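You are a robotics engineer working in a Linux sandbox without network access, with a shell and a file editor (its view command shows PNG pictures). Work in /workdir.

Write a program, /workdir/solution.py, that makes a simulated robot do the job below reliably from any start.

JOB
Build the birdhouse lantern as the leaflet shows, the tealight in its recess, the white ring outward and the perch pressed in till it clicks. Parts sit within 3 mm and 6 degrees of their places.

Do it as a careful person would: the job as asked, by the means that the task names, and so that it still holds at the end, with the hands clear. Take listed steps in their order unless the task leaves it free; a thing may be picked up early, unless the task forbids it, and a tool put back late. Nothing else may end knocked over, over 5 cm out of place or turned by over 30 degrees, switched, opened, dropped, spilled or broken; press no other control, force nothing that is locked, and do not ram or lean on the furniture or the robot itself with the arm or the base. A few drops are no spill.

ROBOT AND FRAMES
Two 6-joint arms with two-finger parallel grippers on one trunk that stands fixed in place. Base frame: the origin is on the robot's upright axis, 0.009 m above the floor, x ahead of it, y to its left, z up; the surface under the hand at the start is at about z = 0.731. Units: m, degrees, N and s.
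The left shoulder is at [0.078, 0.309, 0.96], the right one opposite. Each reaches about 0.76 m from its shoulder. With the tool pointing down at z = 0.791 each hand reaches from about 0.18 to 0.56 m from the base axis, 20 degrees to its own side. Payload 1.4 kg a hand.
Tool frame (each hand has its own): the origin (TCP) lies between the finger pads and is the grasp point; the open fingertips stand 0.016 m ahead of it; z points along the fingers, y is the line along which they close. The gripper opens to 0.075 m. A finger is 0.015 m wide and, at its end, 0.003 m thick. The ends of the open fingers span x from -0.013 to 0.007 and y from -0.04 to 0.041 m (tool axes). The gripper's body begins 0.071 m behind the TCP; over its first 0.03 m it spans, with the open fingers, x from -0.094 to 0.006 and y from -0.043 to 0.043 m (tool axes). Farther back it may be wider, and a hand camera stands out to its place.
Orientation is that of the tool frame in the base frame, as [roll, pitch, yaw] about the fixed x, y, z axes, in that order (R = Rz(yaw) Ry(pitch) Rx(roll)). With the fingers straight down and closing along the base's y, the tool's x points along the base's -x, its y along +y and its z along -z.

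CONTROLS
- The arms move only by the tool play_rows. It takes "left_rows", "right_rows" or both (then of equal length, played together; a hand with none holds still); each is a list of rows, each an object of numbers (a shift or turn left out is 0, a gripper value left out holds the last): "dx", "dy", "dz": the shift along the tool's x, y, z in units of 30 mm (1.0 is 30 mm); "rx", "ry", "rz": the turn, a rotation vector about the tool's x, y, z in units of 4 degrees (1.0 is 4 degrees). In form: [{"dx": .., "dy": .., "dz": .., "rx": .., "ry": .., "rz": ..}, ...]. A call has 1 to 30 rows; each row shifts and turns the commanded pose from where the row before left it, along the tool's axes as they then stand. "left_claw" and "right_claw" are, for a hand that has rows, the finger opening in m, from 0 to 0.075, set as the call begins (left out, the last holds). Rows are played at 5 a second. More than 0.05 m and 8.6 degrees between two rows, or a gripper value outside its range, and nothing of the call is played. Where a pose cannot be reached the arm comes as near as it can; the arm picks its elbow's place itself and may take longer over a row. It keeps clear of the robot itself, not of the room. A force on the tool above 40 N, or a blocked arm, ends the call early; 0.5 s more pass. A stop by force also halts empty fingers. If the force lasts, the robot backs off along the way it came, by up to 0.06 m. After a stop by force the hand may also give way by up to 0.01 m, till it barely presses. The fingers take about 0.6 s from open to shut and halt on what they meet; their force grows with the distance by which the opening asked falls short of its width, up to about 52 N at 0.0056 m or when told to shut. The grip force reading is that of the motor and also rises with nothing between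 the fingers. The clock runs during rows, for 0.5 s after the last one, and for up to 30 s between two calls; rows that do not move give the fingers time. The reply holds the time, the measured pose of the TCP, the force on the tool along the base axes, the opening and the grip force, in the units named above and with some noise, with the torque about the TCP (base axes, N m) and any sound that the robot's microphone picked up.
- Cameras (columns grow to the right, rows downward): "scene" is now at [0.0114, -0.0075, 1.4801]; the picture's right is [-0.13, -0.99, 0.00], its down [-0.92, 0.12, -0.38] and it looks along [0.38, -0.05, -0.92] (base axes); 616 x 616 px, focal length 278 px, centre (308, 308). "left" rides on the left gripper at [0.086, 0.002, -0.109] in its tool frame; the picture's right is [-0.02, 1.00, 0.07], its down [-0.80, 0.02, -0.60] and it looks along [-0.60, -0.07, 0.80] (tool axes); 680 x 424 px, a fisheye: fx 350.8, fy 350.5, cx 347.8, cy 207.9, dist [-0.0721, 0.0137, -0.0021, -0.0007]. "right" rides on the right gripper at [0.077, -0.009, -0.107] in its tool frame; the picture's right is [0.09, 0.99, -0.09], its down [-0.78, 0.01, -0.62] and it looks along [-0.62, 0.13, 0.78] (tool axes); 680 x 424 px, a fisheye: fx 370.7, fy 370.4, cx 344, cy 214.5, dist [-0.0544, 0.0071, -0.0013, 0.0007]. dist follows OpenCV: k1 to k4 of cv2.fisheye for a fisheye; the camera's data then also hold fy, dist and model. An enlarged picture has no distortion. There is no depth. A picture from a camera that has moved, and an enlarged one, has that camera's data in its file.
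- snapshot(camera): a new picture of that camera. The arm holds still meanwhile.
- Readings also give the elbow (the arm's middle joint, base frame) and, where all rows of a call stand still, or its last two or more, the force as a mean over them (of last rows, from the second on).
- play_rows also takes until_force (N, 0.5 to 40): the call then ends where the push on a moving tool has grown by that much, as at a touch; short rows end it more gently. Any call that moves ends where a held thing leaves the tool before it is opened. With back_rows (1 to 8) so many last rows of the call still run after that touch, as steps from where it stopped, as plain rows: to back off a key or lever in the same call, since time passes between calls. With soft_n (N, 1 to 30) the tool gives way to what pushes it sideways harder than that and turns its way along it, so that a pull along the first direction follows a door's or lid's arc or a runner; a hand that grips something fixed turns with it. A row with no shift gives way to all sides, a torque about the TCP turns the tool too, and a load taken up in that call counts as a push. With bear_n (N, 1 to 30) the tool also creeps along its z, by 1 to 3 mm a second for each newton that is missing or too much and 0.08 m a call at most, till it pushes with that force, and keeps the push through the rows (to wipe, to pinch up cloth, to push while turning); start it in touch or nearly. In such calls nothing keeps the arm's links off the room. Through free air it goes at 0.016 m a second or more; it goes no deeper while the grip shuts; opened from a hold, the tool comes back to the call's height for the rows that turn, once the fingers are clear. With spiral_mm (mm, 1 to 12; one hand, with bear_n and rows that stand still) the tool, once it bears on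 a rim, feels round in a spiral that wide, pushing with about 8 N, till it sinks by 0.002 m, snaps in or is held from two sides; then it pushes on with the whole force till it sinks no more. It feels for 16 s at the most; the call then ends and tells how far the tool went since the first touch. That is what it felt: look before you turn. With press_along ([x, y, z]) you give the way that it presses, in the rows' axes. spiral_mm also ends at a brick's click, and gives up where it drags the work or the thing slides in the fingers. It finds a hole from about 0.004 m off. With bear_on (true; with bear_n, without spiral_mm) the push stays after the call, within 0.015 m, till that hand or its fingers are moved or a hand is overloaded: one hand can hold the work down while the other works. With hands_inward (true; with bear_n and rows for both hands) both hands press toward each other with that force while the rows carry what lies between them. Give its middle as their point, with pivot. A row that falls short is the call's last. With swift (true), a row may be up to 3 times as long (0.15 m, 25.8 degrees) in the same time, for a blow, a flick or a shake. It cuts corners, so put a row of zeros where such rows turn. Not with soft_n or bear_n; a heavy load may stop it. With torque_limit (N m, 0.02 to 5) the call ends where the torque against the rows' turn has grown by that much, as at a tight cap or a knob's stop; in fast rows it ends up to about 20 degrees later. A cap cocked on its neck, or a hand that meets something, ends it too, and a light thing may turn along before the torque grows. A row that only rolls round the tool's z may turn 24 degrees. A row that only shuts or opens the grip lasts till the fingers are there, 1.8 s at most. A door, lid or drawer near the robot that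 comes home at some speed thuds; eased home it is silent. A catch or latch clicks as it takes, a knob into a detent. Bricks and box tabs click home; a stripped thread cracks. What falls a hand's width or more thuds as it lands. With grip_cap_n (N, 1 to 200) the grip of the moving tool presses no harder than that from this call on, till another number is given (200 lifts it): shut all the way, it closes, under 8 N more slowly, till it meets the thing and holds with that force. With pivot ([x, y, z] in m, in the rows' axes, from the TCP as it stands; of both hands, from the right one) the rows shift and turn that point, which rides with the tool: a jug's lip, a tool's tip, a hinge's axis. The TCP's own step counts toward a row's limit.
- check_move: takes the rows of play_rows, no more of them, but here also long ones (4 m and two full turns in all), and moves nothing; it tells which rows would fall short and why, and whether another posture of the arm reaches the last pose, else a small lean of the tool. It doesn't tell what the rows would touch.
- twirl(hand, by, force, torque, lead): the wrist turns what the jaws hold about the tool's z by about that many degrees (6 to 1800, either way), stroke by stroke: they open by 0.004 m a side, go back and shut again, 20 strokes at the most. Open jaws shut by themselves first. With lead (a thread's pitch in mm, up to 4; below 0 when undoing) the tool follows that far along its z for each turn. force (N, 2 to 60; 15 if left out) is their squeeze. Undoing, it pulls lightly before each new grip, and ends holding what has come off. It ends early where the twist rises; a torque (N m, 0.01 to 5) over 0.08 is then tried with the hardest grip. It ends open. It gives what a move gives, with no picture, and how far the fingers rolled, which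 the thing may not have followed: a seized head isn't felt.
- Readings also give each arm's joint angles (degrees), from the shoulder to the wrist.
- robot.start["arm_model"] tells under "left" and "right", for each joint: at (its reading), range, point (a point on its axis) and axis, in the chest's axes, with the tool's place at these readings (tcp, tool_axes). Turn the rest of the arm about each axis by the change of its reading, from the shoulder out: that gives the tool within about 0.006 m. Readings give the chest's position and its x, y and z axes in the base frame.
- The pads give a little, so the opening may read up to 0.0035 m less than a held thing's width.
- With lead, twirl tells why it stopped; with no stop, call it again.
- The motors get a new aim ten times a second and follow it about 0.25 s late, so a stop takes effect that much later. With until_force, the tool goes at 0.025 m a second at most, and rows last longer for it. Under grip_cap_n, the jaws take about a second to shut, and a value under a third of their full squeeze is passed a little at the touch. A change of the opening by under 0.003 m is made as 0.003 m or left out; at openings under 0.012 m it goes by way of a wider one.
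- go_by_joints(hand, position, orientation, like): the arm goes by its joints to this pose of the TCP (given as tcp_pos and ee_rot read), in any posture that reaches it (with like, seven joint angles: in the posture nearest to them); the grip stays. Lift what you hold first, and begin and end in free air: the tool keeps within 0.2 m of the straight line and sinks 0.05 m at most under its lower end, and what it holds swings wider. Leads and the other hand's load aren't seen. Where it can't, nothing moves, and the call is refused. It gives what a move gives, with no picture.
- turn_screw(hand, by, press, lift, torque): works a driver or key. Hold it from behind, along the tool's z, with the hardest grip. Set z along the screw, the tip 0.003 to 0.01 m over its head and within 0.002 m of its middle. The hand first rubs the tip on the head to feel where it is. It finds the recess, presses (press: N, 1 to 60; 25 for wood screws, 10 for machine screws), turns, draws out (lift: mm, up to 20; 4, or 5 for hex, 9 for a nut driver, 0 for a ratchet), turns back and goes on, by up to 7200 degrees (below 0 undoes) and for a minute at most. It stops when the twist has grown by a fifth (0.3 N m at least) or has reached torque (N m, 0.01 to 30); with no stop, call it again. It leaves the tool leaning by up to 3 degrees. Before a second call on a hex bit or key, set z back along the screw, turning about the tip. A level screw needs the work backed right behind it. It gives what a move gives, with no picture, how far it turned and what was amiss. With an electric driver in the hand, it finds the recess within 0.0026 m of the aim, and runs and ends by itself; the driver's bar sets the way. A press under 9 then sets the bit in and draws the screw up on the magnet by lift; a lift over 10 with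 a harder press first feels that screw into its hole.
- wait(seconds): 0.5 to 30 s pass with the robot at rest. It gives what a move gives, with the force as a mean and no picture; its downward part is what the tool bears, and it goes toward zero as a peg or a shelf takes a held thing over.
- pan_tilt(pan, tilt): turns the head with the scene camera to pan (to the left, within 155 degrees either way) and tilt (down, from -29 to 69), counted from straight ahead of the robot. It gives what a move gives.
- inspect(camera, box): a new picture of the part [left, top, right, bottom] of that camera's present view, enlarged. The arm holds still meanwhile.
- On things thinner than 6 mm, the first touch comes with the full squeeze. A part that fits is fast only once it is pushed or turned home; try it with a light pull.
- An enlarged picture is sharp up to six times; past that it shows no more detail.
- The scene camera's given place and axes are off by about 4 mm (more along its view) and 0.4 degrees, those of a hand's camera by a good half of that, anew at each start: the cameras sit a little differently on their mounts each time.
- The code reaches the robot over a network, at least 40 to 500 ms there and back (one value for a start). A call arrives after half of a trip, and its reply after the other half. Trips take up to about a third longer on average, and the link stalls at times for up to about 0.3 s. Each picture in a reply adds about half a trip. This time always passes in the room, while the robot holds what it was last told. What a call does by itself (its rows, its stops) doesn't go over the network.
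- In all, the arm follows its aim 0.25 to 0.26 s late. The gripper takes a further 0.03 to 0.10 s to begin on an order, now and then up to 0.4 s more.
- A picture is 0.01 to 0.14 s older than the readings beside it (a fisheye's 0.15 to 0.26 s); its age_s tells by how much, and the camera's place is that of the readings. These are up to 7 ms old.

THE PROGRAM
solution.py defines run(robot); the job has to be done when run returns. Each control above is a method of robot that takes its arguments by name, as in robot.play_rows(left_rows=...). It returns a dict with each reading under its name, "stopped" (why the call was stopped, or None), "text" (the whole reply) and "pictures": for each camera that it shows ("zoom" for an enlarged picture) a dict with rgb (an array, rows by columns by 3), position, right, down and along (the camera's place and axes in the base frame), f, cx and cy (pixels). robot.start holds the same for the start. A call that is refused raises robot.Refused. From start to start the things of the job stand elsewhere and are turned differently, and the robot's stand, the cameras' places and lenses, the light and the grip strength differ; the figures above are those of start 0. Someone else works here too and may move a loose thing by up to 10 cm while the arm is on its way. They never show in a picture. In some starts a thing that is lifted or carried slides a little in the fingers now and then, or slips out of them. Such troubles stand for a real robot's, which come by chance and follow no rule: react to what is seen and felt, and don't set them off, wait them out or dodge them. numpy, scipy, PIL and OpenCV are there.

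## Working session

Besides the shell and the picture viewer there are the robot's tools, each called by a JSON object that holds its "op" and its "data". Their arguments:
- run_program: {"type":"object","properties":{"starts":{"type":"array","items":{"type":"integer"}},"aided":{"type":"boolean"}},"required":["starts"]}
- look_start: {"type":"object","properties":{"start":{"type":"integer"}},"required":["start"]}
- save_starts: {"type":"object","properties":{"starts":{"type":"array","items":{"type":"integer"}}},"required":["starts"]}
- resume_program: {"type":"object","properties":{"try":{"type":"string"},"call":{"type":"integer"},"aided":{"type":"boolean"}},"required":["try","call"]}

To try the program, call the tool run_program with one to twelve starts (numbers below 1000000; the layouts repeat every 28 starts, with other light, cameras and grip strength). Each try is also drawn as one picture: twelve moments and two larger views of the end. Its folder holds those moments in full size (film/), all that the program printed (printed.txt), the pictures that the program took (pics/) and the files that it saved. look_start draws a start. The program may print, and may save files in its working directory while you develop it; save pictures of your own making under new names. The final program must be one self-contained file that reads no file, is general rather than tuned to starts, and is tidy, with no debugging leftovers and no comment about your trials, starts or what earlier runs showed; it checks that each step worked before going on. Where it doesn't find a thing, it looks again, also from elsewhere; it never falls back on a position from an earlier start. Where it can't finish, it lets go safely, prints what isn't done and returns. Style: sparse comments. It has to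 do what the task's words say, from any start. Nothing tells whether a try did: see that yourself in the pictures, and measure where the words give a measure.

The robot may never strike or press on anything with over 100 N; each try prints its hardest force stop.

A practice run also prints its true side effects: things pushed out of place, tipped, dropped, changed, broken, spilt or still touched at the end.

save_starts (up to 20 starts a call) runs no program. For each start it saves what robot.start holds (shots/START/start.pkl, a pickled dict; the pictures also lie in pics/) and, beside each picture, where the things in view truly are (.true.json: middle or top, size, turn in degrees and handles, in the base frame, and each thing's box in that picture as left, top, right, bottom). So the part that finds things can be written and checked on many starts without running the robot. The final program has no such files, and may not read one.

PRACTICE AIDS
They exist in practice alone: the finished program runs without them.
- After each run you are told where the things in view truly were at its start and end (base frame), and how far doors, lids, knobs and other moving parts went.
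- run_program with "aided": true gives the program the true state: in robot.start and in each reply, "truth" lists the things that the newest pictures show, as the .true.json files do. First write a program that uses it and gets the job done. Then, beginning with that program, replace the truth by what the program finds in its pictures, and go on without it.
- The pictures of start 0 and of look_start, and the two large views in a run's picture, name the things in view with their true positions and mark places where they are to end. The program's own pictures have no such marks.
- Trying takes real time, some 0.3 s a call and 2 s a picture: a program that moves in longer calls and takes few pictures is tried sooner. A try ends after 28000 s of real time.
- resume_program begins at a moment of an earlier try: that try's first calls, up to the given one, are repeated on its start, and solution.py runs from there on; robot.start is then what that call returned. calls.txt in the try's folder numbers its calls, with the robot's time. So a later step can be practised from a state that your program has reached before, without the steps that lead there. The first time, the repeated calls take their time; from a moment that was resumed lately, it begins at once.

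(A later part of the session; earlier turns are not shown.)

```bash
cd /workdir && cat src/a_core.py src/b_shape.py src/c_kit.py
```

```text
"""Builds the birdhouse lantern: tealight, posts, walls, perch, roof and bird."""
import itertools

import cv2
import numpy as np
from numpy.lib.stride_tricks import sliding_window_view
from scipy.linalg import block_diag
from scipy.spatial.transform import Rotation

HANDS = ("left", "right")
SIDE = {"left": 1.0, "right": -1.0}
X, Y, Z = np.eye(3)
DEG = np.pi / 180


class Trouble(Exception):
    """A step did not work."""


# ---------------------------------------------------------------- poses

def unit(v):
    v = np.asarray(v, float)
    return v / np.maximum(norm(v), 1e-12)[..., None]


def turn(vector):
    return Rotation.from_rotvec(np.array(vector, float)).as_matrix()


def turn_vector(R):
    return Rotation.from_matrix(np.array(R)).as_rotvec()


def pose(p=(0, 0, 0), R=np.eye(3)):
    p, R = np.asarray(p, float), np.asarray(R, float)
    T = np.zeros(np.broadcast_shapes(p.shape[:-1], R.shape[:-2]) + (4, 4))
    T[..., :3, :3], T[..., :3, 3], T[..., 3, 3] = R, p, 1
    return T


def upright(p, yaw):
    return pose(p, turn(Z * yaw))


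def inverse(T):
    R = np.swapaxes(T[..., :3, :3], -1, -2)
    return pose(-(R @ T[..., :3, 3:])[..., 0], R)


def apply(T, points):
    points = np.asarray(points, float)
    if points.ndim == 1:
        return T[..., :3, :3] @ points + T[..., :3, 3]
    return points @ np.swapaxes(T[..., :3, :3], -1, -2) + T[..., None, :3, 3]


def shifted(T, shift):
    return pose(T[..., :3, 3] + shift, T[..., :3, :3])


def nudged(T, step):
    """T shifted by step[:3] and turned about its own origin by step[3:], in base axes."""
    return pose(T[:3, 3] + step[:3], turn(step[3:]) @ T[:3, :3])


def gap(A, B):
    """The step that takes A to B."""
    return np.r_[B[:3, 3] - A[:3, 3], turn_vector(B[:3, :3] @ A[:3, :3].T)]


def yaw_of(T):
    return np.arctan2(T[1, 0], T[0, 0])


def lean_of(T):
    return np.arccos(np.clip(T[..., 2, 2], -1, 1))


def wrap(angle, period=2 * np.pi):
    return (angle + period / 2) % period - period / 2


def norm(v):
    return np.sqrt(np.einsum("...i,...i", v, v))


def grid(*axes):
    return np.stack(np.meshgrid(*axes, indexing="ij"), -1).reshape(-1, len(axes))


class Body:
    """Something with a pose. It may ride on another body."""

    def __init__(self, seat, parent=None):
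        self.seat, self.parent = seat, parent

    @property
    def T(self):
        return self.parent.T @ self.seat if self.parent else self.seat

    @property
    def origin(self):
        return self.T[:3, 3]

    @property
    def chain(self):
        return [self] + (self.parent.chain if self.parent else [])

    def put(self, T):
        self.seat = inverse(self.parent.T) @ T if self.parent else T

    def ride(self, parent):
        T, self.parent = self.T, parent
        self.put(T)

    def doubt(self, sigmas, frame=None):
        """The covariance of a step of this body, from spreads (mm, degrees) along a frame's axes."""
        frame = self.T if frame is None else frame
        M = np.kron(np.eye(2), frame[:3, :3])
        M[:3, 3:] = np.cross(frame[:3, :3].T, self.origin - frame[:3, 3]).T
        M = M * np.maximum(sigmas, 0.003) * np.repeat([0.001, DEG], 3)
        return M @ M.T


# ---------------------------------------------------------------- arm kinematics

DOWN = np.diag([-1.0, 1.0, -1.0])
UPPER_ARM, FOREARM, FOREARM_BEND = 0.264, np.hypot(0.245, 0.06), np.arctan2(0.245, 0.06)
SHOULDER_OUT, WRIST_LINK = 0.02, 0.074
WRIST_TO_TCP = np.array([0.044, 0, 0.1663])
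JOINT_LOW = np.array([-100, -88, -88, -178, -88, -118]) * DEG
JOINT_HIGH = np.array([100, 118, 85, -2, 88, 118]) * DEG


def arm_base(hand):
    return np.array([0.06, 0.3 * SIDE[hand], 0.96])


def joints_of(hand, T):
    """Joint angles for tool poses T, and how far the elbow is from stretching out (m)."""
    R = T[..., :3, :3]
    w = T[..., :3, 3] - R @ WRIST_TO_TCP - arm_base(hand)
    swing = np.arctan2(w[..., 1], w[..., 0])
    c, s = np.cos(swing)[..., None], np.sin(swing)[..., None]
    M = R @ DOWN
    out, across = c * M[..., 0, :] + s * M[..., 1, :], c * M[..., 1, :] - s * M[..., 0, :]
    pitch = np.arctan2(out[..., 2], M[..., 2, 2])
    side = -np.arcsin(np.clip(across[..., 2], -1, 1))
    roll = np.arctan2(across[..., 0], across[..., 1])
    r = np.hypot(w[..., 0], w[..., 1]) + WRIST_LINK * np.sin(pitch) - SHOULDER_OUT
    h = w[..., 2] + WRIST_LINK * np.cos(pitch)
    d = np.hypot(r, h)
    bend = np.arccos(np.clip((d * d - UPPER_ARM ** 2 - FOREARM ** 2) / (2 * UPPER_ARM * FOREARM), -1, 1))
    lift = np.arctan2(r, h) - np.arctan2(FOREARM * np.sin(bend), UPPER_ARM + FOREARM * np.cos(bend))
    elbow = bend - FOREARM_BEND
    q = np.stack([swing, lift, elbow, wrap(pitch - lift - elbow), side, roll], -1)
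    return q, UPPER_ARM + FOREARM - d


def arm_points(hand, q):
    """Shoulder, elbow and both wrist joints for joint angles q."""
    out = np.stack([np.cos(q[..., 0]), np.sin(q[..., 0]), 0 * q[..., 0]], -1)
    points = [arm_base(hand) + SHOULDER_OUT * out]
    angles = (q[..., 1], q[..., 1] + q[..., 2] + FOREARM_BEND, q[..., 1:4].sum(-1) + np.pi)
    for length, a in zip((UPPER_ARM, FOREARM, WRIST_LINK), angles):
        points.append(points[-1] + length * (np.sin(a)[..., None] * out + np.cos(a)[..., None] * Z))
    return np.stack(points, -2)


def tool_at(hand, q):
    angles = np.stack([q[..., 0], q[..., 1:4].sum(-1), q[..., 4]], -1)
    R = Rotation.from_euler("ZYX", angles).as_matrix() @ turn(q[..., 5:] * Z) @ DOWN
    return pose(arm_points(hand, q)[..., 3, :] + R @ WRIST_TO_TCP, R)


def joint_axes(hand, T):
    """A point on each joint's axis and that axis, with the tool at T."""
    q = joints_of(hand, T)[0]
    shoulder, elbow, wrist, knuckle = arm_points(hand, q)
    across = turn(Z * q[0]) @ Y
    side = turn(Z * q[0]) @ turn(Y * q[1:4].sum()) @ X
    return (np.array([arm_base(hand), shoulder, elbow, wrist, knuckle, knuckle]),
            np.array([Z, across, across, across, side, -T[:3, 2]]))


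def joint_room(hand, T):
    """How far the poses T are inside the arm's range, as an angle; below 0 where out of reach."""
    q, slack = joints_of(hand, T)
    room = np.minimum(q - JOINT_LOW, JOINT_HIGH - q).min(-1)
    return np.minimum(room, (slack - 0.002) * 8)


# ---------------------------------------------------------------- cameras

OPPONENT = np.array([[0.33, 0.34, 0.33], [0.9, -0.9, 0], [0.45, 0.45, -0.9]], np.float32).T


class View(Body):
    """A picture with its lens and the pose of its camera."""

    def __init__(self, rgb, T, f, centre, dist=None):
        super().__init__(T)
        self.rgb, self.f, self.centre, self.dist = rgb, np.ones(2) * f, np.asarray(centre, float), dist
        self.size = np.array(rgb.shape[1::-1])
        self.colours = cv2.GaussianBlur(rgb.astype(np.float32), (0, 0), 0.6) @ OPPONENT

    @classmethod
    def of(cls, picture):
        axes = np.column_stack([picture["right"], picture["down"], picture["along"]])
        return cls(np.ascontiguousarray(picture["rgb"], np.uint8), pose(picture["position"], turn(turn_vector(axes))),
                   (picture["f"], picture.get("fy", picture["f"])), (picture["cx"] - 0.5, picture["cy"] - 0.5),
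                   picture["dist"] if picture.get("model") == "fisheye" else None)

    def shrunk(self, factor):
        factor = min(factor, 1.0)
        rgb = cv2.resize(self.rgb, None, fx=factor, fy=factor, interpolation=cv2.INTER_AREA)
        return View(rgb, self.T, self.f * factor, (self.centre + 0.5) * factor - 0.5, self.dist)

    def project(self, points):
        local = apply(inverse(self.T), points)
        flat = local[..., :2] / np.maximum(local[..., 2:], 1e-4)
        if self.dist is not None:
            r = np.maximum(norm(flat), 1e-9)
            a = np.arctan(r)
            flat = flat * (a * np.polyval([*self.dist[::-1], 1], a * a) / r)[..., None]
        return flat * self.f + self.centre

    def rays(self, uv):
        flat = (np.asarray(uv, float) - self.centre) / self.f
        if self.dist is not None:
            a = r = np.maximum(norm(flat), 1e-9)
            for _ in range(8):
                a = r / np.polyval([*self.dist[::-1], 1], a * a)
            flat = flat * (np.tan(np.minimum(a, 1.5)) / r)[..., None]
        return unit(np.concatenate([flat, np.ones_like(flat[..., :1])], -1)) @ self.T[:3, :3].T

    def on_level(self, uv, z):
        rays = self.rays(uv)
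        return self.origin + rays * ((z - self.origin[2]) / rays[..., 2])[..., None]

    def sees(self, points, margin=0):
        uv = self.project(points)
        ahead = unit(points - self.origin) @ self.T[:3, 2] > 0.55
        return np.all((uv >= margin) & (uv <= self.size - 1 - margin), -1) & ahead

    def density(self, point):
        """Pixels to the metre at that point."""
        return self.f[0] / norm(point - self.origin)


# ---------------------------------------------------------------- solids

def oblong(a, b, radius=0.0, centre=(0, 0)):
    signs = np.array([(1, 1), (-1, 1), (-1, -1), (1, -1)])
    arc = np.linspace(0, np.pi / 2, 5 if radius else 1)
    return np.array([sign * (np.array([a, b]) / 2 - radius) + centre
                     + radius * np.array([np.cos(t + k * np.pi / 2), np.sin(t + k * np.pi / 2)])
                     for k, sign in enumerate(signs) for t in arc])


def ring(diameter, centre=(0, 0), sides=24):
    t = np.arange(sides) * 2 * np.pi / sides
    return np.c_[np.cos(t), np.sin(t)] * diameter / 2 + centre


class Prism:
    """An outline (mm, anticlockwise) drawn out from low to high along the third of its axes."""

    def __init__(self, outline, low, high, colour=None, axes=np.eye(3)):
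        self.outline, self.axes, self.colour = np.asarray(outline, float) / 1000, np.asarray(axes, float), colour
        self.low = np.r_[self.outline.min(0), low / 1000]
        self.high = np.r_[self.outline.max(0), high / 1000]
        self.cell = max((self.high - self.low)[:2].max() / 700, 5e-5)
        cells = (self.outline - self.low[:2]) / self.cell + 2
        mask = np.zeros(np.ceil(cells.max(0)[::-1] + 3).astype(int), np.uint8)
        cv2.fillPoly(mask, [np.round(cells * 16).astype(np.int32)], 1, shift=4)
        inner, outer = (cv2.distanceTransform(m, cv2.DIST_L2, 5) for m in (mask, 1 - mask))
        self.field = np.where(mask, 1 - inner, outer) * self.cell

    def distance(self, points):
        p = points @ self.axes.T
        near = np.clip(p[..., :2], self.low[:2], self.high[:2])
        i = ((near - self.low[:2]) / self.cell + 2.5).astype(int)
        flat, beyond = self.field[i[..., 1], i[..., 0]], norm(p[..., :2] - near)
        flat = np.where(beyond > 0, np.hypot(np.maximum(flat, 0), beyond), flat)
        along = np.maximum(self.low[2] - p[..., 2], p[..., 2] - self.high[2])
        return np.minimum(np.maximum(flat, along), 0) + np.hypot(np.maximum(flat, 0), np.maximum(along, 0))

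    def chords(self, start, step):
        """Where the lines start + t * step enter and leave the prism's box, for t in 0..1."""
        o, d = start @ self.axes.T, step @ self.axes.T
        d = np.where(abs(d) < 1e-9, 1e-9, d)
        a, b = (self.low - o) / d, (self.high - o) / d
        return np.maximum(np.minimum(a, b).max(-1), 0), np.minimum(np.maximum(a, b).min(-1), 1)

    def edges(self, hollow=False, piece=0.005):
        """Short pieces of the edges: middle, half length as a vector, and both faces' normals."""
        corners = np.c_[self.outline, np.zeros(len(self.outline))]
        sides = np.roll(corners, -1, 0) - corners
        normals = unit(np.cross(sides, Z)) * (-1 if hollow else 1)
        lines = []
        for k, (p, side, n) in enumerate(zip(corners, sides, normals)):
            lines += [(p + Z * self.low[2], side, n, -Z), (p + Z * self.high[2], side, n, Z),
                      (p + Z * self.low[2], Z * (self.high[2] - self.low[2]), n, normals[k - 1])]
        pieces = []
        for p, side, a, b in lines:
            count = max(1, round(norm(side) / piece))
            pieces += [(p + side * (k + 0.5) / count, side / count / 2, a, b) for k in range(count)]
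        return np.array(pieces) @ self.axes


class Shape:
    """Prisms joined together, less those that are cut out of them."""

    def __init__(self, solids, cuts=()):
        self.solids, self.cuts = solids, cuts
        groups = [p.edges() for p in solids] + [p.edges(hollow=True) for p in cuts]
        colours = np.repeat([str(p.colour) for p in (*solids, *cuts)], [len(g) for g in groups])
        edges = np.concatenate(groups)
        keep = abs(self.distance(edges[:, 0])) < 4e-4
        self.edges, self.colours = edges[keep], colours[keep]
        ends = np.concatenate([self.edges[:, 0] + sign * self.edges[:, 1] for sign in (1, -1)])
        self.low, self.high = ends.min(0), ends.max(0)
        self.corners = np.array(list(itertools.product(*zip(self.low, self.high))))
        self.points = ends[np.unique(np.round(ends / 0.008), axis=0, return_index=True)[1]]

    def distance(self, points):
        d = np.min([p.distance(points) for p in self.solids], 0)
        return np.max([d] + [-p.distance(points) for p in self.cuts], 0)

    def hides(self, points, eye):
        hidden = np.zeros(len(points), bool)
        for prism in self.solids:
            enter, leave = prism.chords(points, eye - points)
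            k = np.flatnonzero((leave > enter) & ~hidden)
            if len(k):
                t = enter[k, None] + (leave - enter)[k, None] * np.linspace(0.02, 0.98, 14)
                probes = points[k, None] + t[..., None] * (eye - points[k])[:, None]
                hidden[k] = self.distance(probes).min(1) < -2.5e-4
        return hidden


class Part(Body):
    """A thing in the room. Its shape has the nominal size, which scale turns into the real one."""

    def __init__(self, kind, seat, scale=1.0, parent=None):
        super().__init__(seat, parent)
        self.kind, self.shape, self.scale = kind, SHAPES[kind], scale

    def at(self, T):
        return Part(self.kind, T, self.scale)

    def place(self, local):
        return apply(self.T, np.asarray(local) * self.scale)

    def local(self, points):
        T = self.T
        return (points - T[:3, 3]) @ (T[:3, :3] / self.scale)

    def distance(self, points, within=0.09):
        """Distances to the surface, as far as they are within that range."""
        local = self.local(points)
        near = np.all((local > self.shape.low - within) & (local < self.shape.high + within), -1)
        found = np.full(near.shape, within)
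        if near.any():
            found[near] = np.minimum(self.shape.distance(local[near]) * self.scale, within)
        return found

    def hides(self, points, eye):
        return self.shape.hides(self.local(points), self.local(eye))

    @property
    def corners(self):
        return self.place(self.shape.corners)

    @property
    def middle(self):
        return self.corners.mean(0)


# ---------------------------------------------------------------- the kit, at nominal size (mm)

SIDEWAYS, LENGTHWAYS = np.array([X, Z, -Y]), np.array([Y, Z, X])
SOCKETS = [(50, 42), (-50, 42), (-50, -42), (50, -42)]
RACK_SOCKETS = [(-80, -33), (-80, 33), (-20, -33), (-20, 33)]
RACK_SLOTS = [(-56, -32), (56, -32), (-56, 32), (56, 32)]
GABLE = [(-44, 0), (44, 0), (44, 93.2), (0, 124), (-44, 93.2)]
POST = [(-10, -10), (10, -10), (10, -2.6), (5, -2.6), (5, 2.6), (10, 2.6), (10, 10), (2.6, 10), (2.6, 5),
        (-2.6, 5), (-2.6, 10), (-10, 10)]
SLOPES = [(-75.6, 3.5), (-73.1, 0), (0, 51.2), (73.1, 0), (75.6, 3.5), (0, 56.4)]
BIRD = [(-27, 38), (-23, 28), (-16, 19.5), (-9, 15.5), (-1, 14), (7, 15.5), (14, 20.5), (18, 27), (20, 35), (19.5, 42),
        (16, 47), (11, 48.3), (6, 46), (3, 40), (-1, 35), (-8, 33), (-17, 34)]
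FINGER_FACE = [(7, -60), (7, 14), (4, 17), (-5, 17), (-8, 15.5), (-30, -7), (-55, -29), (-75, -40), (-94, -46), (-94, -60)]
FINGER_BACK = [(0, -60), (30, -60), (28, -45), (15, -20), (8, 0), (3, 17), (0, 17)]
LEAFLET = [(0, 0), (200, 0), (200, 2), (102, 281)]


def heart(height):
    t = np.linspace(2 * np.pi, 0, 28, endpoint=False)
    up = 13 * np.cos(t) - 5 * np.cos(2 * t) - 2 * np.cos(3 * t) - np.cos(4 * t)
    return np.c_[16 * np.sin(t) ** 3, up] * 0.975 + (0, height)


def board(outline, colour=None, half=2.0):
    return Prism(outline, -half, half, colour, SIDEWAYS)


def rod(diameter, sides, low, high, colour):
    return Prism(ring(diameter, sides=sides), low, high, colour, LENGTHWAYS)


SHAPES = {
    "floor": Shape([Prism(oblong(150, 134, 7), 0, 16, "brown")],
                   [Prism(oblong(13.3, 13.3, centre=c), 3.6, 16) for c in SOCKETS] + [Prism(ring(41), 10.5, 16)]),
    "post rack": Shape([Prism(oblong(210, 110, 6), 0, 16)],
                       [Prism(oblong(13.3, 13.3, centre=c), 3.6, 16) for c in RACK_SOCKETS]
                       + [Prism(ring(7.4, (60, 0), 12), 6, 16)]),
    "wall rack": Shape([Prism(oblong(220, 110, 6), 0, 19)], [Prism(oblong(93, 5.5, centre=c), 5, 19) for c in RACK_SLOTS]),
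    "tealight": Shape([Prism(ring(38), 0, 18.6, "white"), Prism(ring(8, sides=12), 21, 29, "yellow")]),
    "post": Shape([Prism(POST, 0, 80), Prism(oblong(11.6, 11.6), -11, 0)]),
    "low wall": Shape([board(oblong(72, 80, centre=(0, 40)), "teal")], [board(heart(48))]),
    "gable wall": Shape([board(GABLE, "green")], [board(heart(74))]),
    "entrance wall": Shape([board(GABLE, "yellow")], [board(ring(28, (0, 76))), board(ring(6, (0, 36), 12))]),
    "perch": Shape([rod(5, 12, 0, 7, None), rod(16, 6, -3.8, 0, "red"), rod(8, 12, -24, -3.8, None),
                    rod(16, 6, -40, -24, "red")]),
    "roof": Shape([board(SLOPES, "red", 62), Prism(oblong(16, 126), 52, 72, "white")], [Prism(ring(7, sides=12), 62, 72)]),
    "bird": Shape([board(BIRD, "blue", 6), board([(19, 37), (24, 40), (19, 43)], "orange"),
                   Prism(ring(6, sides=12), 0, 10), Prism(ring(10, sides=12), 10, 15)]),
    "leaflet": Shape([Prism(LEAFLET, -222, 222, None, LENGTHWAYS)]),
    "finger": Shape([Prism(FINGER_FACE, -3, 0, None, SIDEWAYS), Prism(FINGER_BACK, -5, 7, None, LENGTHWAYS)]),
    "thumb": Shape([Prism(FINGER_FACE, 0, 3, None, SIDEWAYS), Prism(FINGER_BACK, -7, 5, None, [-Y, Z, -X])]),
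}
```

```bash
cd /workdir && cat src/d_fit.py tools/dev.py tools/build.sh exp/base.py
```

```text
# ---------------------------------------------------------------- fitting shapes to pictures

# hue, its range (degrees), and the least and most saturation
COLOURS = {"red": (0, 18, 0.5, 1), "orange": (18, 16, 0.3, 1), "yellow": (47, 14, 0.62, 1), "green": (103, 28, 0.35, 1),
           "teal": (168, 22, 0.35, 1), "blue": (215, 22, 0.38, 1), "brown": (16, 14, 0.3, 0.65),
           "white": (0, 180, 0, 0.2)}


def paint_map(rgb, colour):
    hue, reach, pale, full = COLOURS[colour]
    h, s, v = np.moveaxis(cv2.cvtColor(rgb.astype(np.float32) / 255, cv2.COLOR_RGB2HSV), -1, 0)
    dark = 0.5 if colour == "white" else 0.15
    misses = [(abs(wrap(h - hue, 360)) - reach) / 10, (pale - s) / 0.12, (s - full) / 0.12, (dark - v) / 0.1]
    return np.clip(1 - np.max(misses, 0), 0, 1)


def sample(image, uv):
    flat = uv.reshape(len(uv), -1, 2).astype(np.float32)
    values = cv2.remap(image, flat, None, cv2.INTER_LINEAR, borderMode=cv2.BORDER_REPLICATE)
    return values.reshape(uv.shape[:-1] + image.shape[2:])


class Track:
    """The edges of one part that one picture should show."""

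    def __init__(self, view, part, blockers=(), most=None):
        self.view, self.part = view, part
        edges = part.shape.edges
        sight = unit(part.local(view.origin) - edges[:, 0])
        along, a, b = np.einsum("ni,nki->kn", sight, unit(edges[:, 1:]))
        sharp = (edges[:, 2] * edges[:, 3]).sum(1) < 0.8
        k = np.flatnonzero(np.where(sharp, np.maximum(a, b) > 0.05, a * b < 0) & (abs(along) < 0.98))
        if most:
            k = k[np.unique(np.arange(most) * 0.618 % 1 * len(k) // 1).astype(int)]
        else:
            k = k[view.sees(part.place(edges[k, 0]), 4)]
        for other in blockers:
            k = k[~other.hides(part.place(edges[k, 0]), view.origin)]
        self.edges, self.outline, self.colours = edges[k], (a * b < 0)[k], part.shape.colours[k]
        self.density = view.density(part.middle)
        self.support, self.extent = 0.0, (2 * norm(edges[k, 1]) * np.sqrt(1 - along[k] ** 2)).sum()

    def image_edges(self):
        """Pixels of the edge pieces, their half lengths, and normals that point off the part."""
        middle, half, a, b = self.edges.transpose(1, 0, 2)
        uv, end, outside = self.view.project(self.part.place([middle, middle + half, middle + 1e-4 * (a + b)]))
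        normal = unit(end - uv)[:, ::-1] * (1, -1)
        return uv, end - uv, normal * np.where((normal * (outside - uv)).sum(1) < 0, -1, 1)[:, None]

    def search(self, spread):
        """Looks across each edge piece for changes of colour, about spread (m) to either side."""
        self.spread = max(spread * self.density, 0.8)
        self.uv, half, self.normal = self.image_edges()
        step = max(0.5, self.spread / 6)
        count = int(3 * self.spread / step) + 4
        steps = np.arange(-count, count + 1) * step
        probes = (self.uv[:, None, None] + steps[:, None, None] * self.normal[:, None, None]
                  + np.linspace(-0.7, 0.7, 5)[:, None] * half[:, None, None])
        profile = sample(self.view.colours, probes).mean(2)
        slope = norm(profile[:, 2:] - profile[:, :-2])
        before, here, after = slope[:, :-2], slope[:, 1:-1], slope[:, 2:]
        peak = (here >= before) & (here > after)
        self.offsets = steps[2:-2] + step / 2 * (after - before) / np.maximum(2 * here - before - after, 1e-6) * peak
        self.strength = peak * here ** 2 / (here ** 2 + 2.5 ** 2) * np.sqrt(np.minimum(here, 30) / 30)
        self.length = np.minimum(norm(half) / self.density / 0.0025, 1)

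    def misses(self):
        """How far each piece is from its likeliest edge, and the weight of that."""
        moved = self.view.project(self.part.place(self.edges[:, 0])) - self.uv
        misses = self.offsets - (moved * self.normal).sum(1)[:, None]
        odds = self.strength * np.exp(-0.5 * (misses / self.spread) ** 2)
        self.hits = np.minimum(odds.max(1) / 0.3, 1)
        self.support = np.average(self.hits, weights=self.length)
        share = odds.max(1) / (odds.sum(1) + 0.08)
        weights = share * self.length / (self.spread ** 2 + (4e-4 * self.density) ** 2)
        return misses[np.arange(len(misses)), odds.argmax(1)], weights

    def rates(self, body):
        """How the pieces move across their edges for a step of the body."""
        sign = (body in self.part.chain) - (body in self.view.chain)
        if not sign:
            return np.zeros((len(self.edges), 6))
        points = self.part.place(self.edges[:, 0])
        moved = self.view.project(points + 1e-5 * np.eye(3)[:, None]) - self.view.project(points)
        pull = sign * (moved * self.normal).sum(-1).T / 1e-5
        return np.hstack([pull, np.cross(points - body.origin, pull)])

    def paint(self):
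        """The share of the outline that has the part's own colour just inside it."""
        uv, _, normal = self.image_edges()
        inside = uv - normal * max(1.5, 0.0012 * self.density)
        shares = [paint_map(sample(self.view.rgb, inside[None, k]), colour)[0]
                  for colour in COLOURS if (k := self.outline & (self.colours == colour)).any()]
        return np.concatenate(shares).mean() if shares else 1.0


def fit(tracks, doubts, spreads, homes=None):
    """Moves the bodies in doubts till the tracks lie on their pictures' edges; gives their new covariances.

    homes holds the seats that the doubts are centred on, where these aren't the present ones.
    """
    bodies = list(doubts)
    homes = [Body((homes or {}).get(b, b.seat), b.parent) for b in bodies]
    H = prior = np.linalg.inv(block_diag(*doubts.values()))
    tracks = [t for t in tracks if len(t.edges)]
    for spread in spreads if tracks else ():
        for track in tracks:
            track.search(spread / 1000)
        J = np.vstack([np.hstack([t.rates(b) for b in bodies]) for t in tracks])
        for _ in range(4):
            miss, weights = np.hstack([t.misses() for t in tracks])
            away = np.concatenate([gap(home.T, b.T) for home, b in zip(homes, bodies)])
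            H = prior + J.T @ (J * weights[:, None])
            for body, step in zip(bodies, np.linalg.solve(H, J.T @ (weights * miss) - prior @ away).reshape(-1, 6)):
                body.put(nudged(body.T, step))
    covariance = np.linalg.inv(H)
    return {b: covariance[6 * k:6 * k + 6, 6 * k:6 * k + 6] for k, b in enumerate(bodies)}


def harmonics(double):
    return np.stack([double.real, double.imag, (double ** 2).real, (double ** 2).imag])


class Chart:
    """A picture's edge directions and paints, prepared for sliding outlines over them."""

    def __init__(self, view):
        self.view = view
        gx, gy = (cv2.Sobel(view.colours, cv2.CV_32F, *d, scale=1 / 8) for d in ((1, 0), (0, 1)))
        double = ((gx + 1j * gy) ** 2).sum(-1)
        power = abs(double)
        weight = power / (power + 3.0 ** 2) * (np.minimum(power, 400) / 400) ** 0.15
        layers = [*(harmonics(double / (power + 1e-6)) * weight), *(paint_map(view.rgb, c) for c in COLOURS)]
        self.layers = np.array([cv2.GaussianBlur(layer, (0, 0), 1.2) for layer in layers], np.float32)
        self.windows = {}

    def slide(self, tracks, reach):
        """How well the tracks agree with the picture at each shift of up to reach pixels."""
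        if reach not in self.windows:
            padded = np.pad(self.layers, ((0, 0), (2 * reach,) * 2, (2 * reach,) * 2))
            self.windows = {reach: sliding_window_view(padded, (2 * reach + 1,) * 2, (1, 2))}
        terms = []
        for track in tracks:
            uv, _, normal = track.image_edges()
            for layer, weights in enumerate(harmonics((normal @ (1, 1j)) ** 2)):
                terms.append(np.c_[np.full(len(uv), layer), uv, weights / 2])
            for layer, colour in enumerate(COLOURS, 4):
                k = track.outline & (track.colours == colour)
                for side, weight in ((-1.5, 0.6), (2.5, -0.3)) if k.any() else ():
                    terms.append(np.c_[np.full(k.sum(), layer), uv[k] + side * normal[k], np.full(k.sum(), weight)])
        terms = np.concatenate(terms)
        terms = terms[np.all((terms[:, 1:3] > -reach) & (terms[:, 1:3] < self.view.size - 1 + reach), 1)]
        layer, u, v = np.round(terms[:, :3] + (0, reach, reach)).astype(int).T
        total = np.tensordot(terms[:, 3].astype(np.float32), self.windows[reach][layer, v, u], 1)
        return total / max(sum(len(t.edges) for t in tracks), 1)


def peaks(scores, count, apart):
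    """The highest peaks of a map, each as its value and its pixel."""
    v, u = np.nonzero(scores >= cv2.dilate(scores, np.ones((2 * apart + 1,) * 2, np.uint8)))
    return [(scores[v[k], u[k]], np.array([u[k], v[k]])) for k in np.argsort(-scores[v, u])[:count]]
import os
os.environ['OPENBLAS_NUM_THREADS']='1'
import sys,glob,pickle,json,os,time
sys.path.insert(0,'/workdir/tools')
from mont import mont
for _f in sorted(glob.glob('/workdir/src/*.py')): exec(compile(open(_f).read(),_f,'exec'))
np.set_printoptions(precision=4,suppress=True,linewidth=200)
def tool_of(r,h):
    return pose(r[h+'_tcp_pos'],Rotation.from_euler('xyz',r[h+'_ee_rot'],degrees=True).as_matrix())
def loadpic(path):
    d=json.load(open(path.replace('.png','.json'))); d['rgb']=cv2.imread(path)[:,:,::-1].copy(); return d
def rectify(view,T,xr,yr,ppm=5,scale=1.0,grid=10):
    "plane z=0 of T; ranges in nominal mm"
    xs=np.arange(xr[0],xr[1],1/ppm); ys=np.arange(yr[1],yr[0],-1/ppm)
    A,B=np.meshgrid(xs,ys); P=np.stack([A,B,0*A],-1)*scale/1000
    uv=view.project(P@T[:3,:3].T+T[:3,3]).astype('f4')
    im=cv2.remap(view.rgb[:,:,::-1].copy(),uv,None,cv2.INTER_CUBIC); ov=im.copy()
    if grid:
        for x in range(int(np.ceil(xr[0]/grid))*grid,int(xr[1]),grid):
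            u=int((x-xr[0])*ppm); cv2.line(ov,(u,0),(u,9999),(255,0,0),1); cv2.putText(ov,str(x),(u+1,12),0,0.4,(255,0,0),1); cv2.putText(im,str(x),(u+1,12),0,0.4,(255,0,0),1)
        for y in range(int(np.ceil(yr[0]/grid))*grid,int(yr[1]),grid):
            v=int((yr[1]-y)*ppm); cv2.line(ov,(0,v),(9999,v),(255,0,0),1); cv2.putText(ov,str(y),(1,v-2),0,0.4,(255,0,0),1); cv2.putText(im,str(y),(1,v-2),0,0.4,(255,0,0),1)
    return cv2.addWeighted(im,0.7,ov,0.3,0)
def overlay(view,parts,blockers=(),zoom=2,crop=False,pad=20,size=None,col=(255,0,255)):
    im=view.rgb[:,:,::-1]; lo=np.zeros(2,int)
    if crop:
        uv=view.project(np.concatenate([p.corners for p in (parts if crop is True else crop)]))
        lo=np.clip(uv.min(0)-pad,0,view.size-8).astype(int); hi=np.maximum(np.clip(uv.max(0)+pad,0,view.size).astype(int),lo+8); im=im[lo[1]:hi[1],lo[0]:hi[0]]
    if size: zoom=size/max(im.shape[:2])
    im=cv2.resize(np.ascontiguousarray(im),None,fx=zoom,fy=zoom,interpolation=cv2.INTER_CUBIC)
    for p in parts:
        t=Track(view,p,list(parts)+list(blockers))
        if not len(t.edges): continue
        uv,half,n=t.image_edges()
        for a,h in zip(uv,half):
            q=[tuple(int(v) for v in np.round(((a+sg*0.5*h-lo+0.5)*zoom-0.5)*16)) for sg in (1,-1)]
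            cv2.line(im,q[0],q[1],col,1,cv2.LINE_AA,4)
    return im
def mm(g): return '[%5.1f %5.1f %5.1f mm %5.2f %5.2f %5.2f d]'%(*(g[:3]*1000),*(g[3:6]/DEG))

def truth_parts(s):
    T=json.load(open(f'/workdir/shots/{s%28}/pics/000_scene.true.json'))['things']
    g=lambda n:[t for t in T if t['name']==n]
    f=g('birdhouse floor')[0]; sc=(f['size'][0]/0.150+f['size'][1]/0.134)/2; z0=f['foot_top_z'][0]
    P={}
    def add(key,shape,c,z,yaw,off=(0,0,0)): P[key]=Part(shape,upright([c[0],c[1],z0+z*sc],yaw*DEG)@pose(np.array(off)*sc),sc)
    add('floor','floor',f['centre'],0,f['yaw'])
    ps=g('corner post'); c=np.array([p['centre'] for p in ps]); d=(c[2]+c[3]-c[0]-c[1])
    add('post rack','post rack',c.mean(0),0,np.arctan2(d[1],d[0])/DEG,(0.05,0,0))
    for i,p in enumerate(ps): add(f'post {i}','post',p['centre'],0.016,p['yaw']+180)
    ws=g('low wall')+g('gable wall')+g('entrance wall')
    add('wall rack','wall rack',np.mean([w['centre'] for w in ws],0),0,ws[-1]['yaw'],(0,0.0015,0))
    for k,w in zip(('low wall 0','low wall 1','gable wall','entrance wall'),ws): add(k,w['name'],w['centre'],0.005,w['yaw'],(0,0.003*(w['tilt']>92),0))
    t=g('roof')[0]; add('roof','roof',t['centre'],0,t['yaw'])
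    t=g('wooden bird')[0]; add('bird','bird',t['centre'],0,t['yaw'],(0.002,0,0))
    t=g('battery tealight')[0]; add('tealight','tealight',t['centre'],0,0)
    t=g('perch')[0]; add('perch','perch',t['centre'],0.007,t['yaw']+90,(0.0165,0,0))
    return P,sc,z0

def shapefit(make,free,items,iters=(2,1.5,1,.7,.5,.3,.3),minsup=0.4,par=None):
    "make(**par)->{kind:Shape}; items: (list of (view,part,blockers), doubts)"
    import inspect
    par={**{k:float(p.default) for k,p in inspect.signature(make).parameters.items()},**(par or {})}; free=free.split() if free else list(par); n=len(free); p0=dict(par)
    homes=[{b:b.seat for b in D} for _,D in items]
    for sp in iters:
        base=make(**par); dE={k:[] for k in base}
        for k in free:
            for eps in (0.01,-0.01,0.002):
                alt=make(**{**par,k:par[k]+eps})
                if all(alt[j].edges.shape==base[j].edges.shape and abs(alt[j].edges[:,0]-base[j].edges[:,0]).max()<3e-4 for j in base): break
            else: print('bad',k); alt=base
            for j in base: dE[j].append((alt[j].edges[:,0]-base[j].edges[:,0])/eps)
        key={j:{e.tobytes():i for i,e in enumerate(base[j].edges)} for j in base}
        H=np.eye(n)/2.**2; g=H@np.array([p0[k]-par[k] for k in free]); sups=[]
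        for (L,D),hm in zip(items,homes):
            for v,p,b in L: p.shape=base.get(p.kind,p.shape)
            ts=[t for v,p,b in L if len((t:=Track(v,p,[p,*b])).edges)]
            if not ts: sups.append(0); continue
            fit(ts,D,(sp,),hm); sups.append(np.mean([t.support for t in ts]))
            if sups[-1]<minsup: continue
            J=[];A=[]
            for t in ts:
                J.append(np.hstack([t.rates(b) for b in D])); a=np.zeros((len(t.edges),n))
                if t.part.kind in base:
                    idx=[key[t.part.kind][e.tobytes()] for e in t.edges]; f=lambda P:(t.view.project(t.part.place(P))*t.normal).sum(1)
                    for k in range(n): a[:,k]=(f(t.edges[:,0]+dE[t.part.kind][k][idx]*0.01)-f(t.edges[:,0]))/0.01
                A.append(a)
            J=np.vstack(J);A=np.vstack(A); miss,w=np.hstack([t.misses() for t in ts])
            Hb=np.linalg.inv(block_diag(*D.values()))+J.T@(J*w[:,None]); C=A.T@(J*w[:,None])
            H+=A.T@(A*w[:,None])-C@np.linalg.solve(Hb,C.T); g+=A.T@(w*miss)
        x=np.linalg.solve(H,g)
        for k,name in enumerate(free): par[name]+=np.clip(x[k],-2,2)
    sd=np.sqrt(np.diag(np.linalg.inv(H)))
    print(' '.join('%s=%.2f(%.2f)'%(k,par[k],sd[i]) for i,k in enumerate(free)),np.round(sups,2))
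    return par,sups
#!/bin/bash
# usage: build.sh files...  -> solution.py
cd /workdir; cat "$@" > solution.py; python3 -m py_compile solution.py && wc -l solution.py

import pickle
def box_of(view, pts, zoom_max=6):
    uv=view.project(pts); lo,hi=uv.min(0),uv.max(0)
    c=(lo+hi)/2; half=max((hi-lo).max()/2, view.size.max()/zoom_max/2)
    lo=np.clip(c-half,0,view.size-2); hi=np.clip(c+half,2,view.size)
    return [int(lo[0]),int(lo[1]),int(np.ceil(hi[0])),int(np.ceil(hi[1]))]
def park(hand):
    return pose([0.2,0.58*SIDE[hand],0.98],turn(Z*SIDE[hand]*63*DEG)@DOWN)
def tool_of(r,h):
    return pose(r[h+'_tcp_pos'],Rotation.from_euler('xyz',r[h+'_ee_rot'],degrees=True).as_matrix())
cube=np.array(list(itertools.product((-1,1),repeat=3)))
class Mover:
    def __init__(self,robot):
        self.robot=robot; self.aim={h:tool_of(robot.start,h) for h in HANDS}; self.r=robot.start
    def play(self,h,path,**kw):
        rows=[]
        for T in path:
            D=inverse(self.aim[h])@T; self.aim[h]=T
            rows.append(dict(zip(('dx','dy','dz','rx','ry','rz'),map(float,np.r_[D[:3,3]/0.03,turn_vector(D[:3,:3])/(4*DEG)]))))
        for i in range(0,len(rows),30):
            self.r=self.robot.play_rows(**{h+'_rows':rows[i:i+30]},**kw)
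        M=tool_of(self.r,h); g=gap(self.aim[h],M)
        if self.r['stopped'] or norm(g[:3])>0.006: print('MOVE',h,self.r['stopped'],np.round(g[:3]*1000,1),np.round(g[3:]/DEG,1))
        self.aim[h]=nudged(self.aim[h],g*(1 if self.r["stopped"] or "out of reach" in self.r["text"] or kw.keys()&{'until_force','bear_n','soft_n'} else 0.3))
        return self.r
    def go(self,h,T):
        a,b=joints_of(h,self.aim[h])[0],joints_of(h,T)[0]
        for n in range(1,99):
            P=tool_at(h,a+(b-a)*np.linspace(0,1,n+1)[:,None])
            G=np.array([gap(u,v) for u,v in zip(P,P[1:])])
            if norm(G[:,:3]).max()<0.045 and norm(G[:,3:]).max()<8*DEG: break
        return self.play(h,list(P[1:])+[T])
    def line(self,h,T,step=0.02,**kw):
        A=self.aim[h]; g=gap(A,T); n=int(max(norm(g[:3])/step,norm(g[3:])/(6*DEG)))+1
        return self.play(h,[nudged(A,g*k/n) for k in range(1,n+1)],**kw)
    def claw(self,h,w,**kw):
        self.r=self.robot.play_rows(**{h+'_rows':[{}],h+'_claw':w},**kw); return self.r
```

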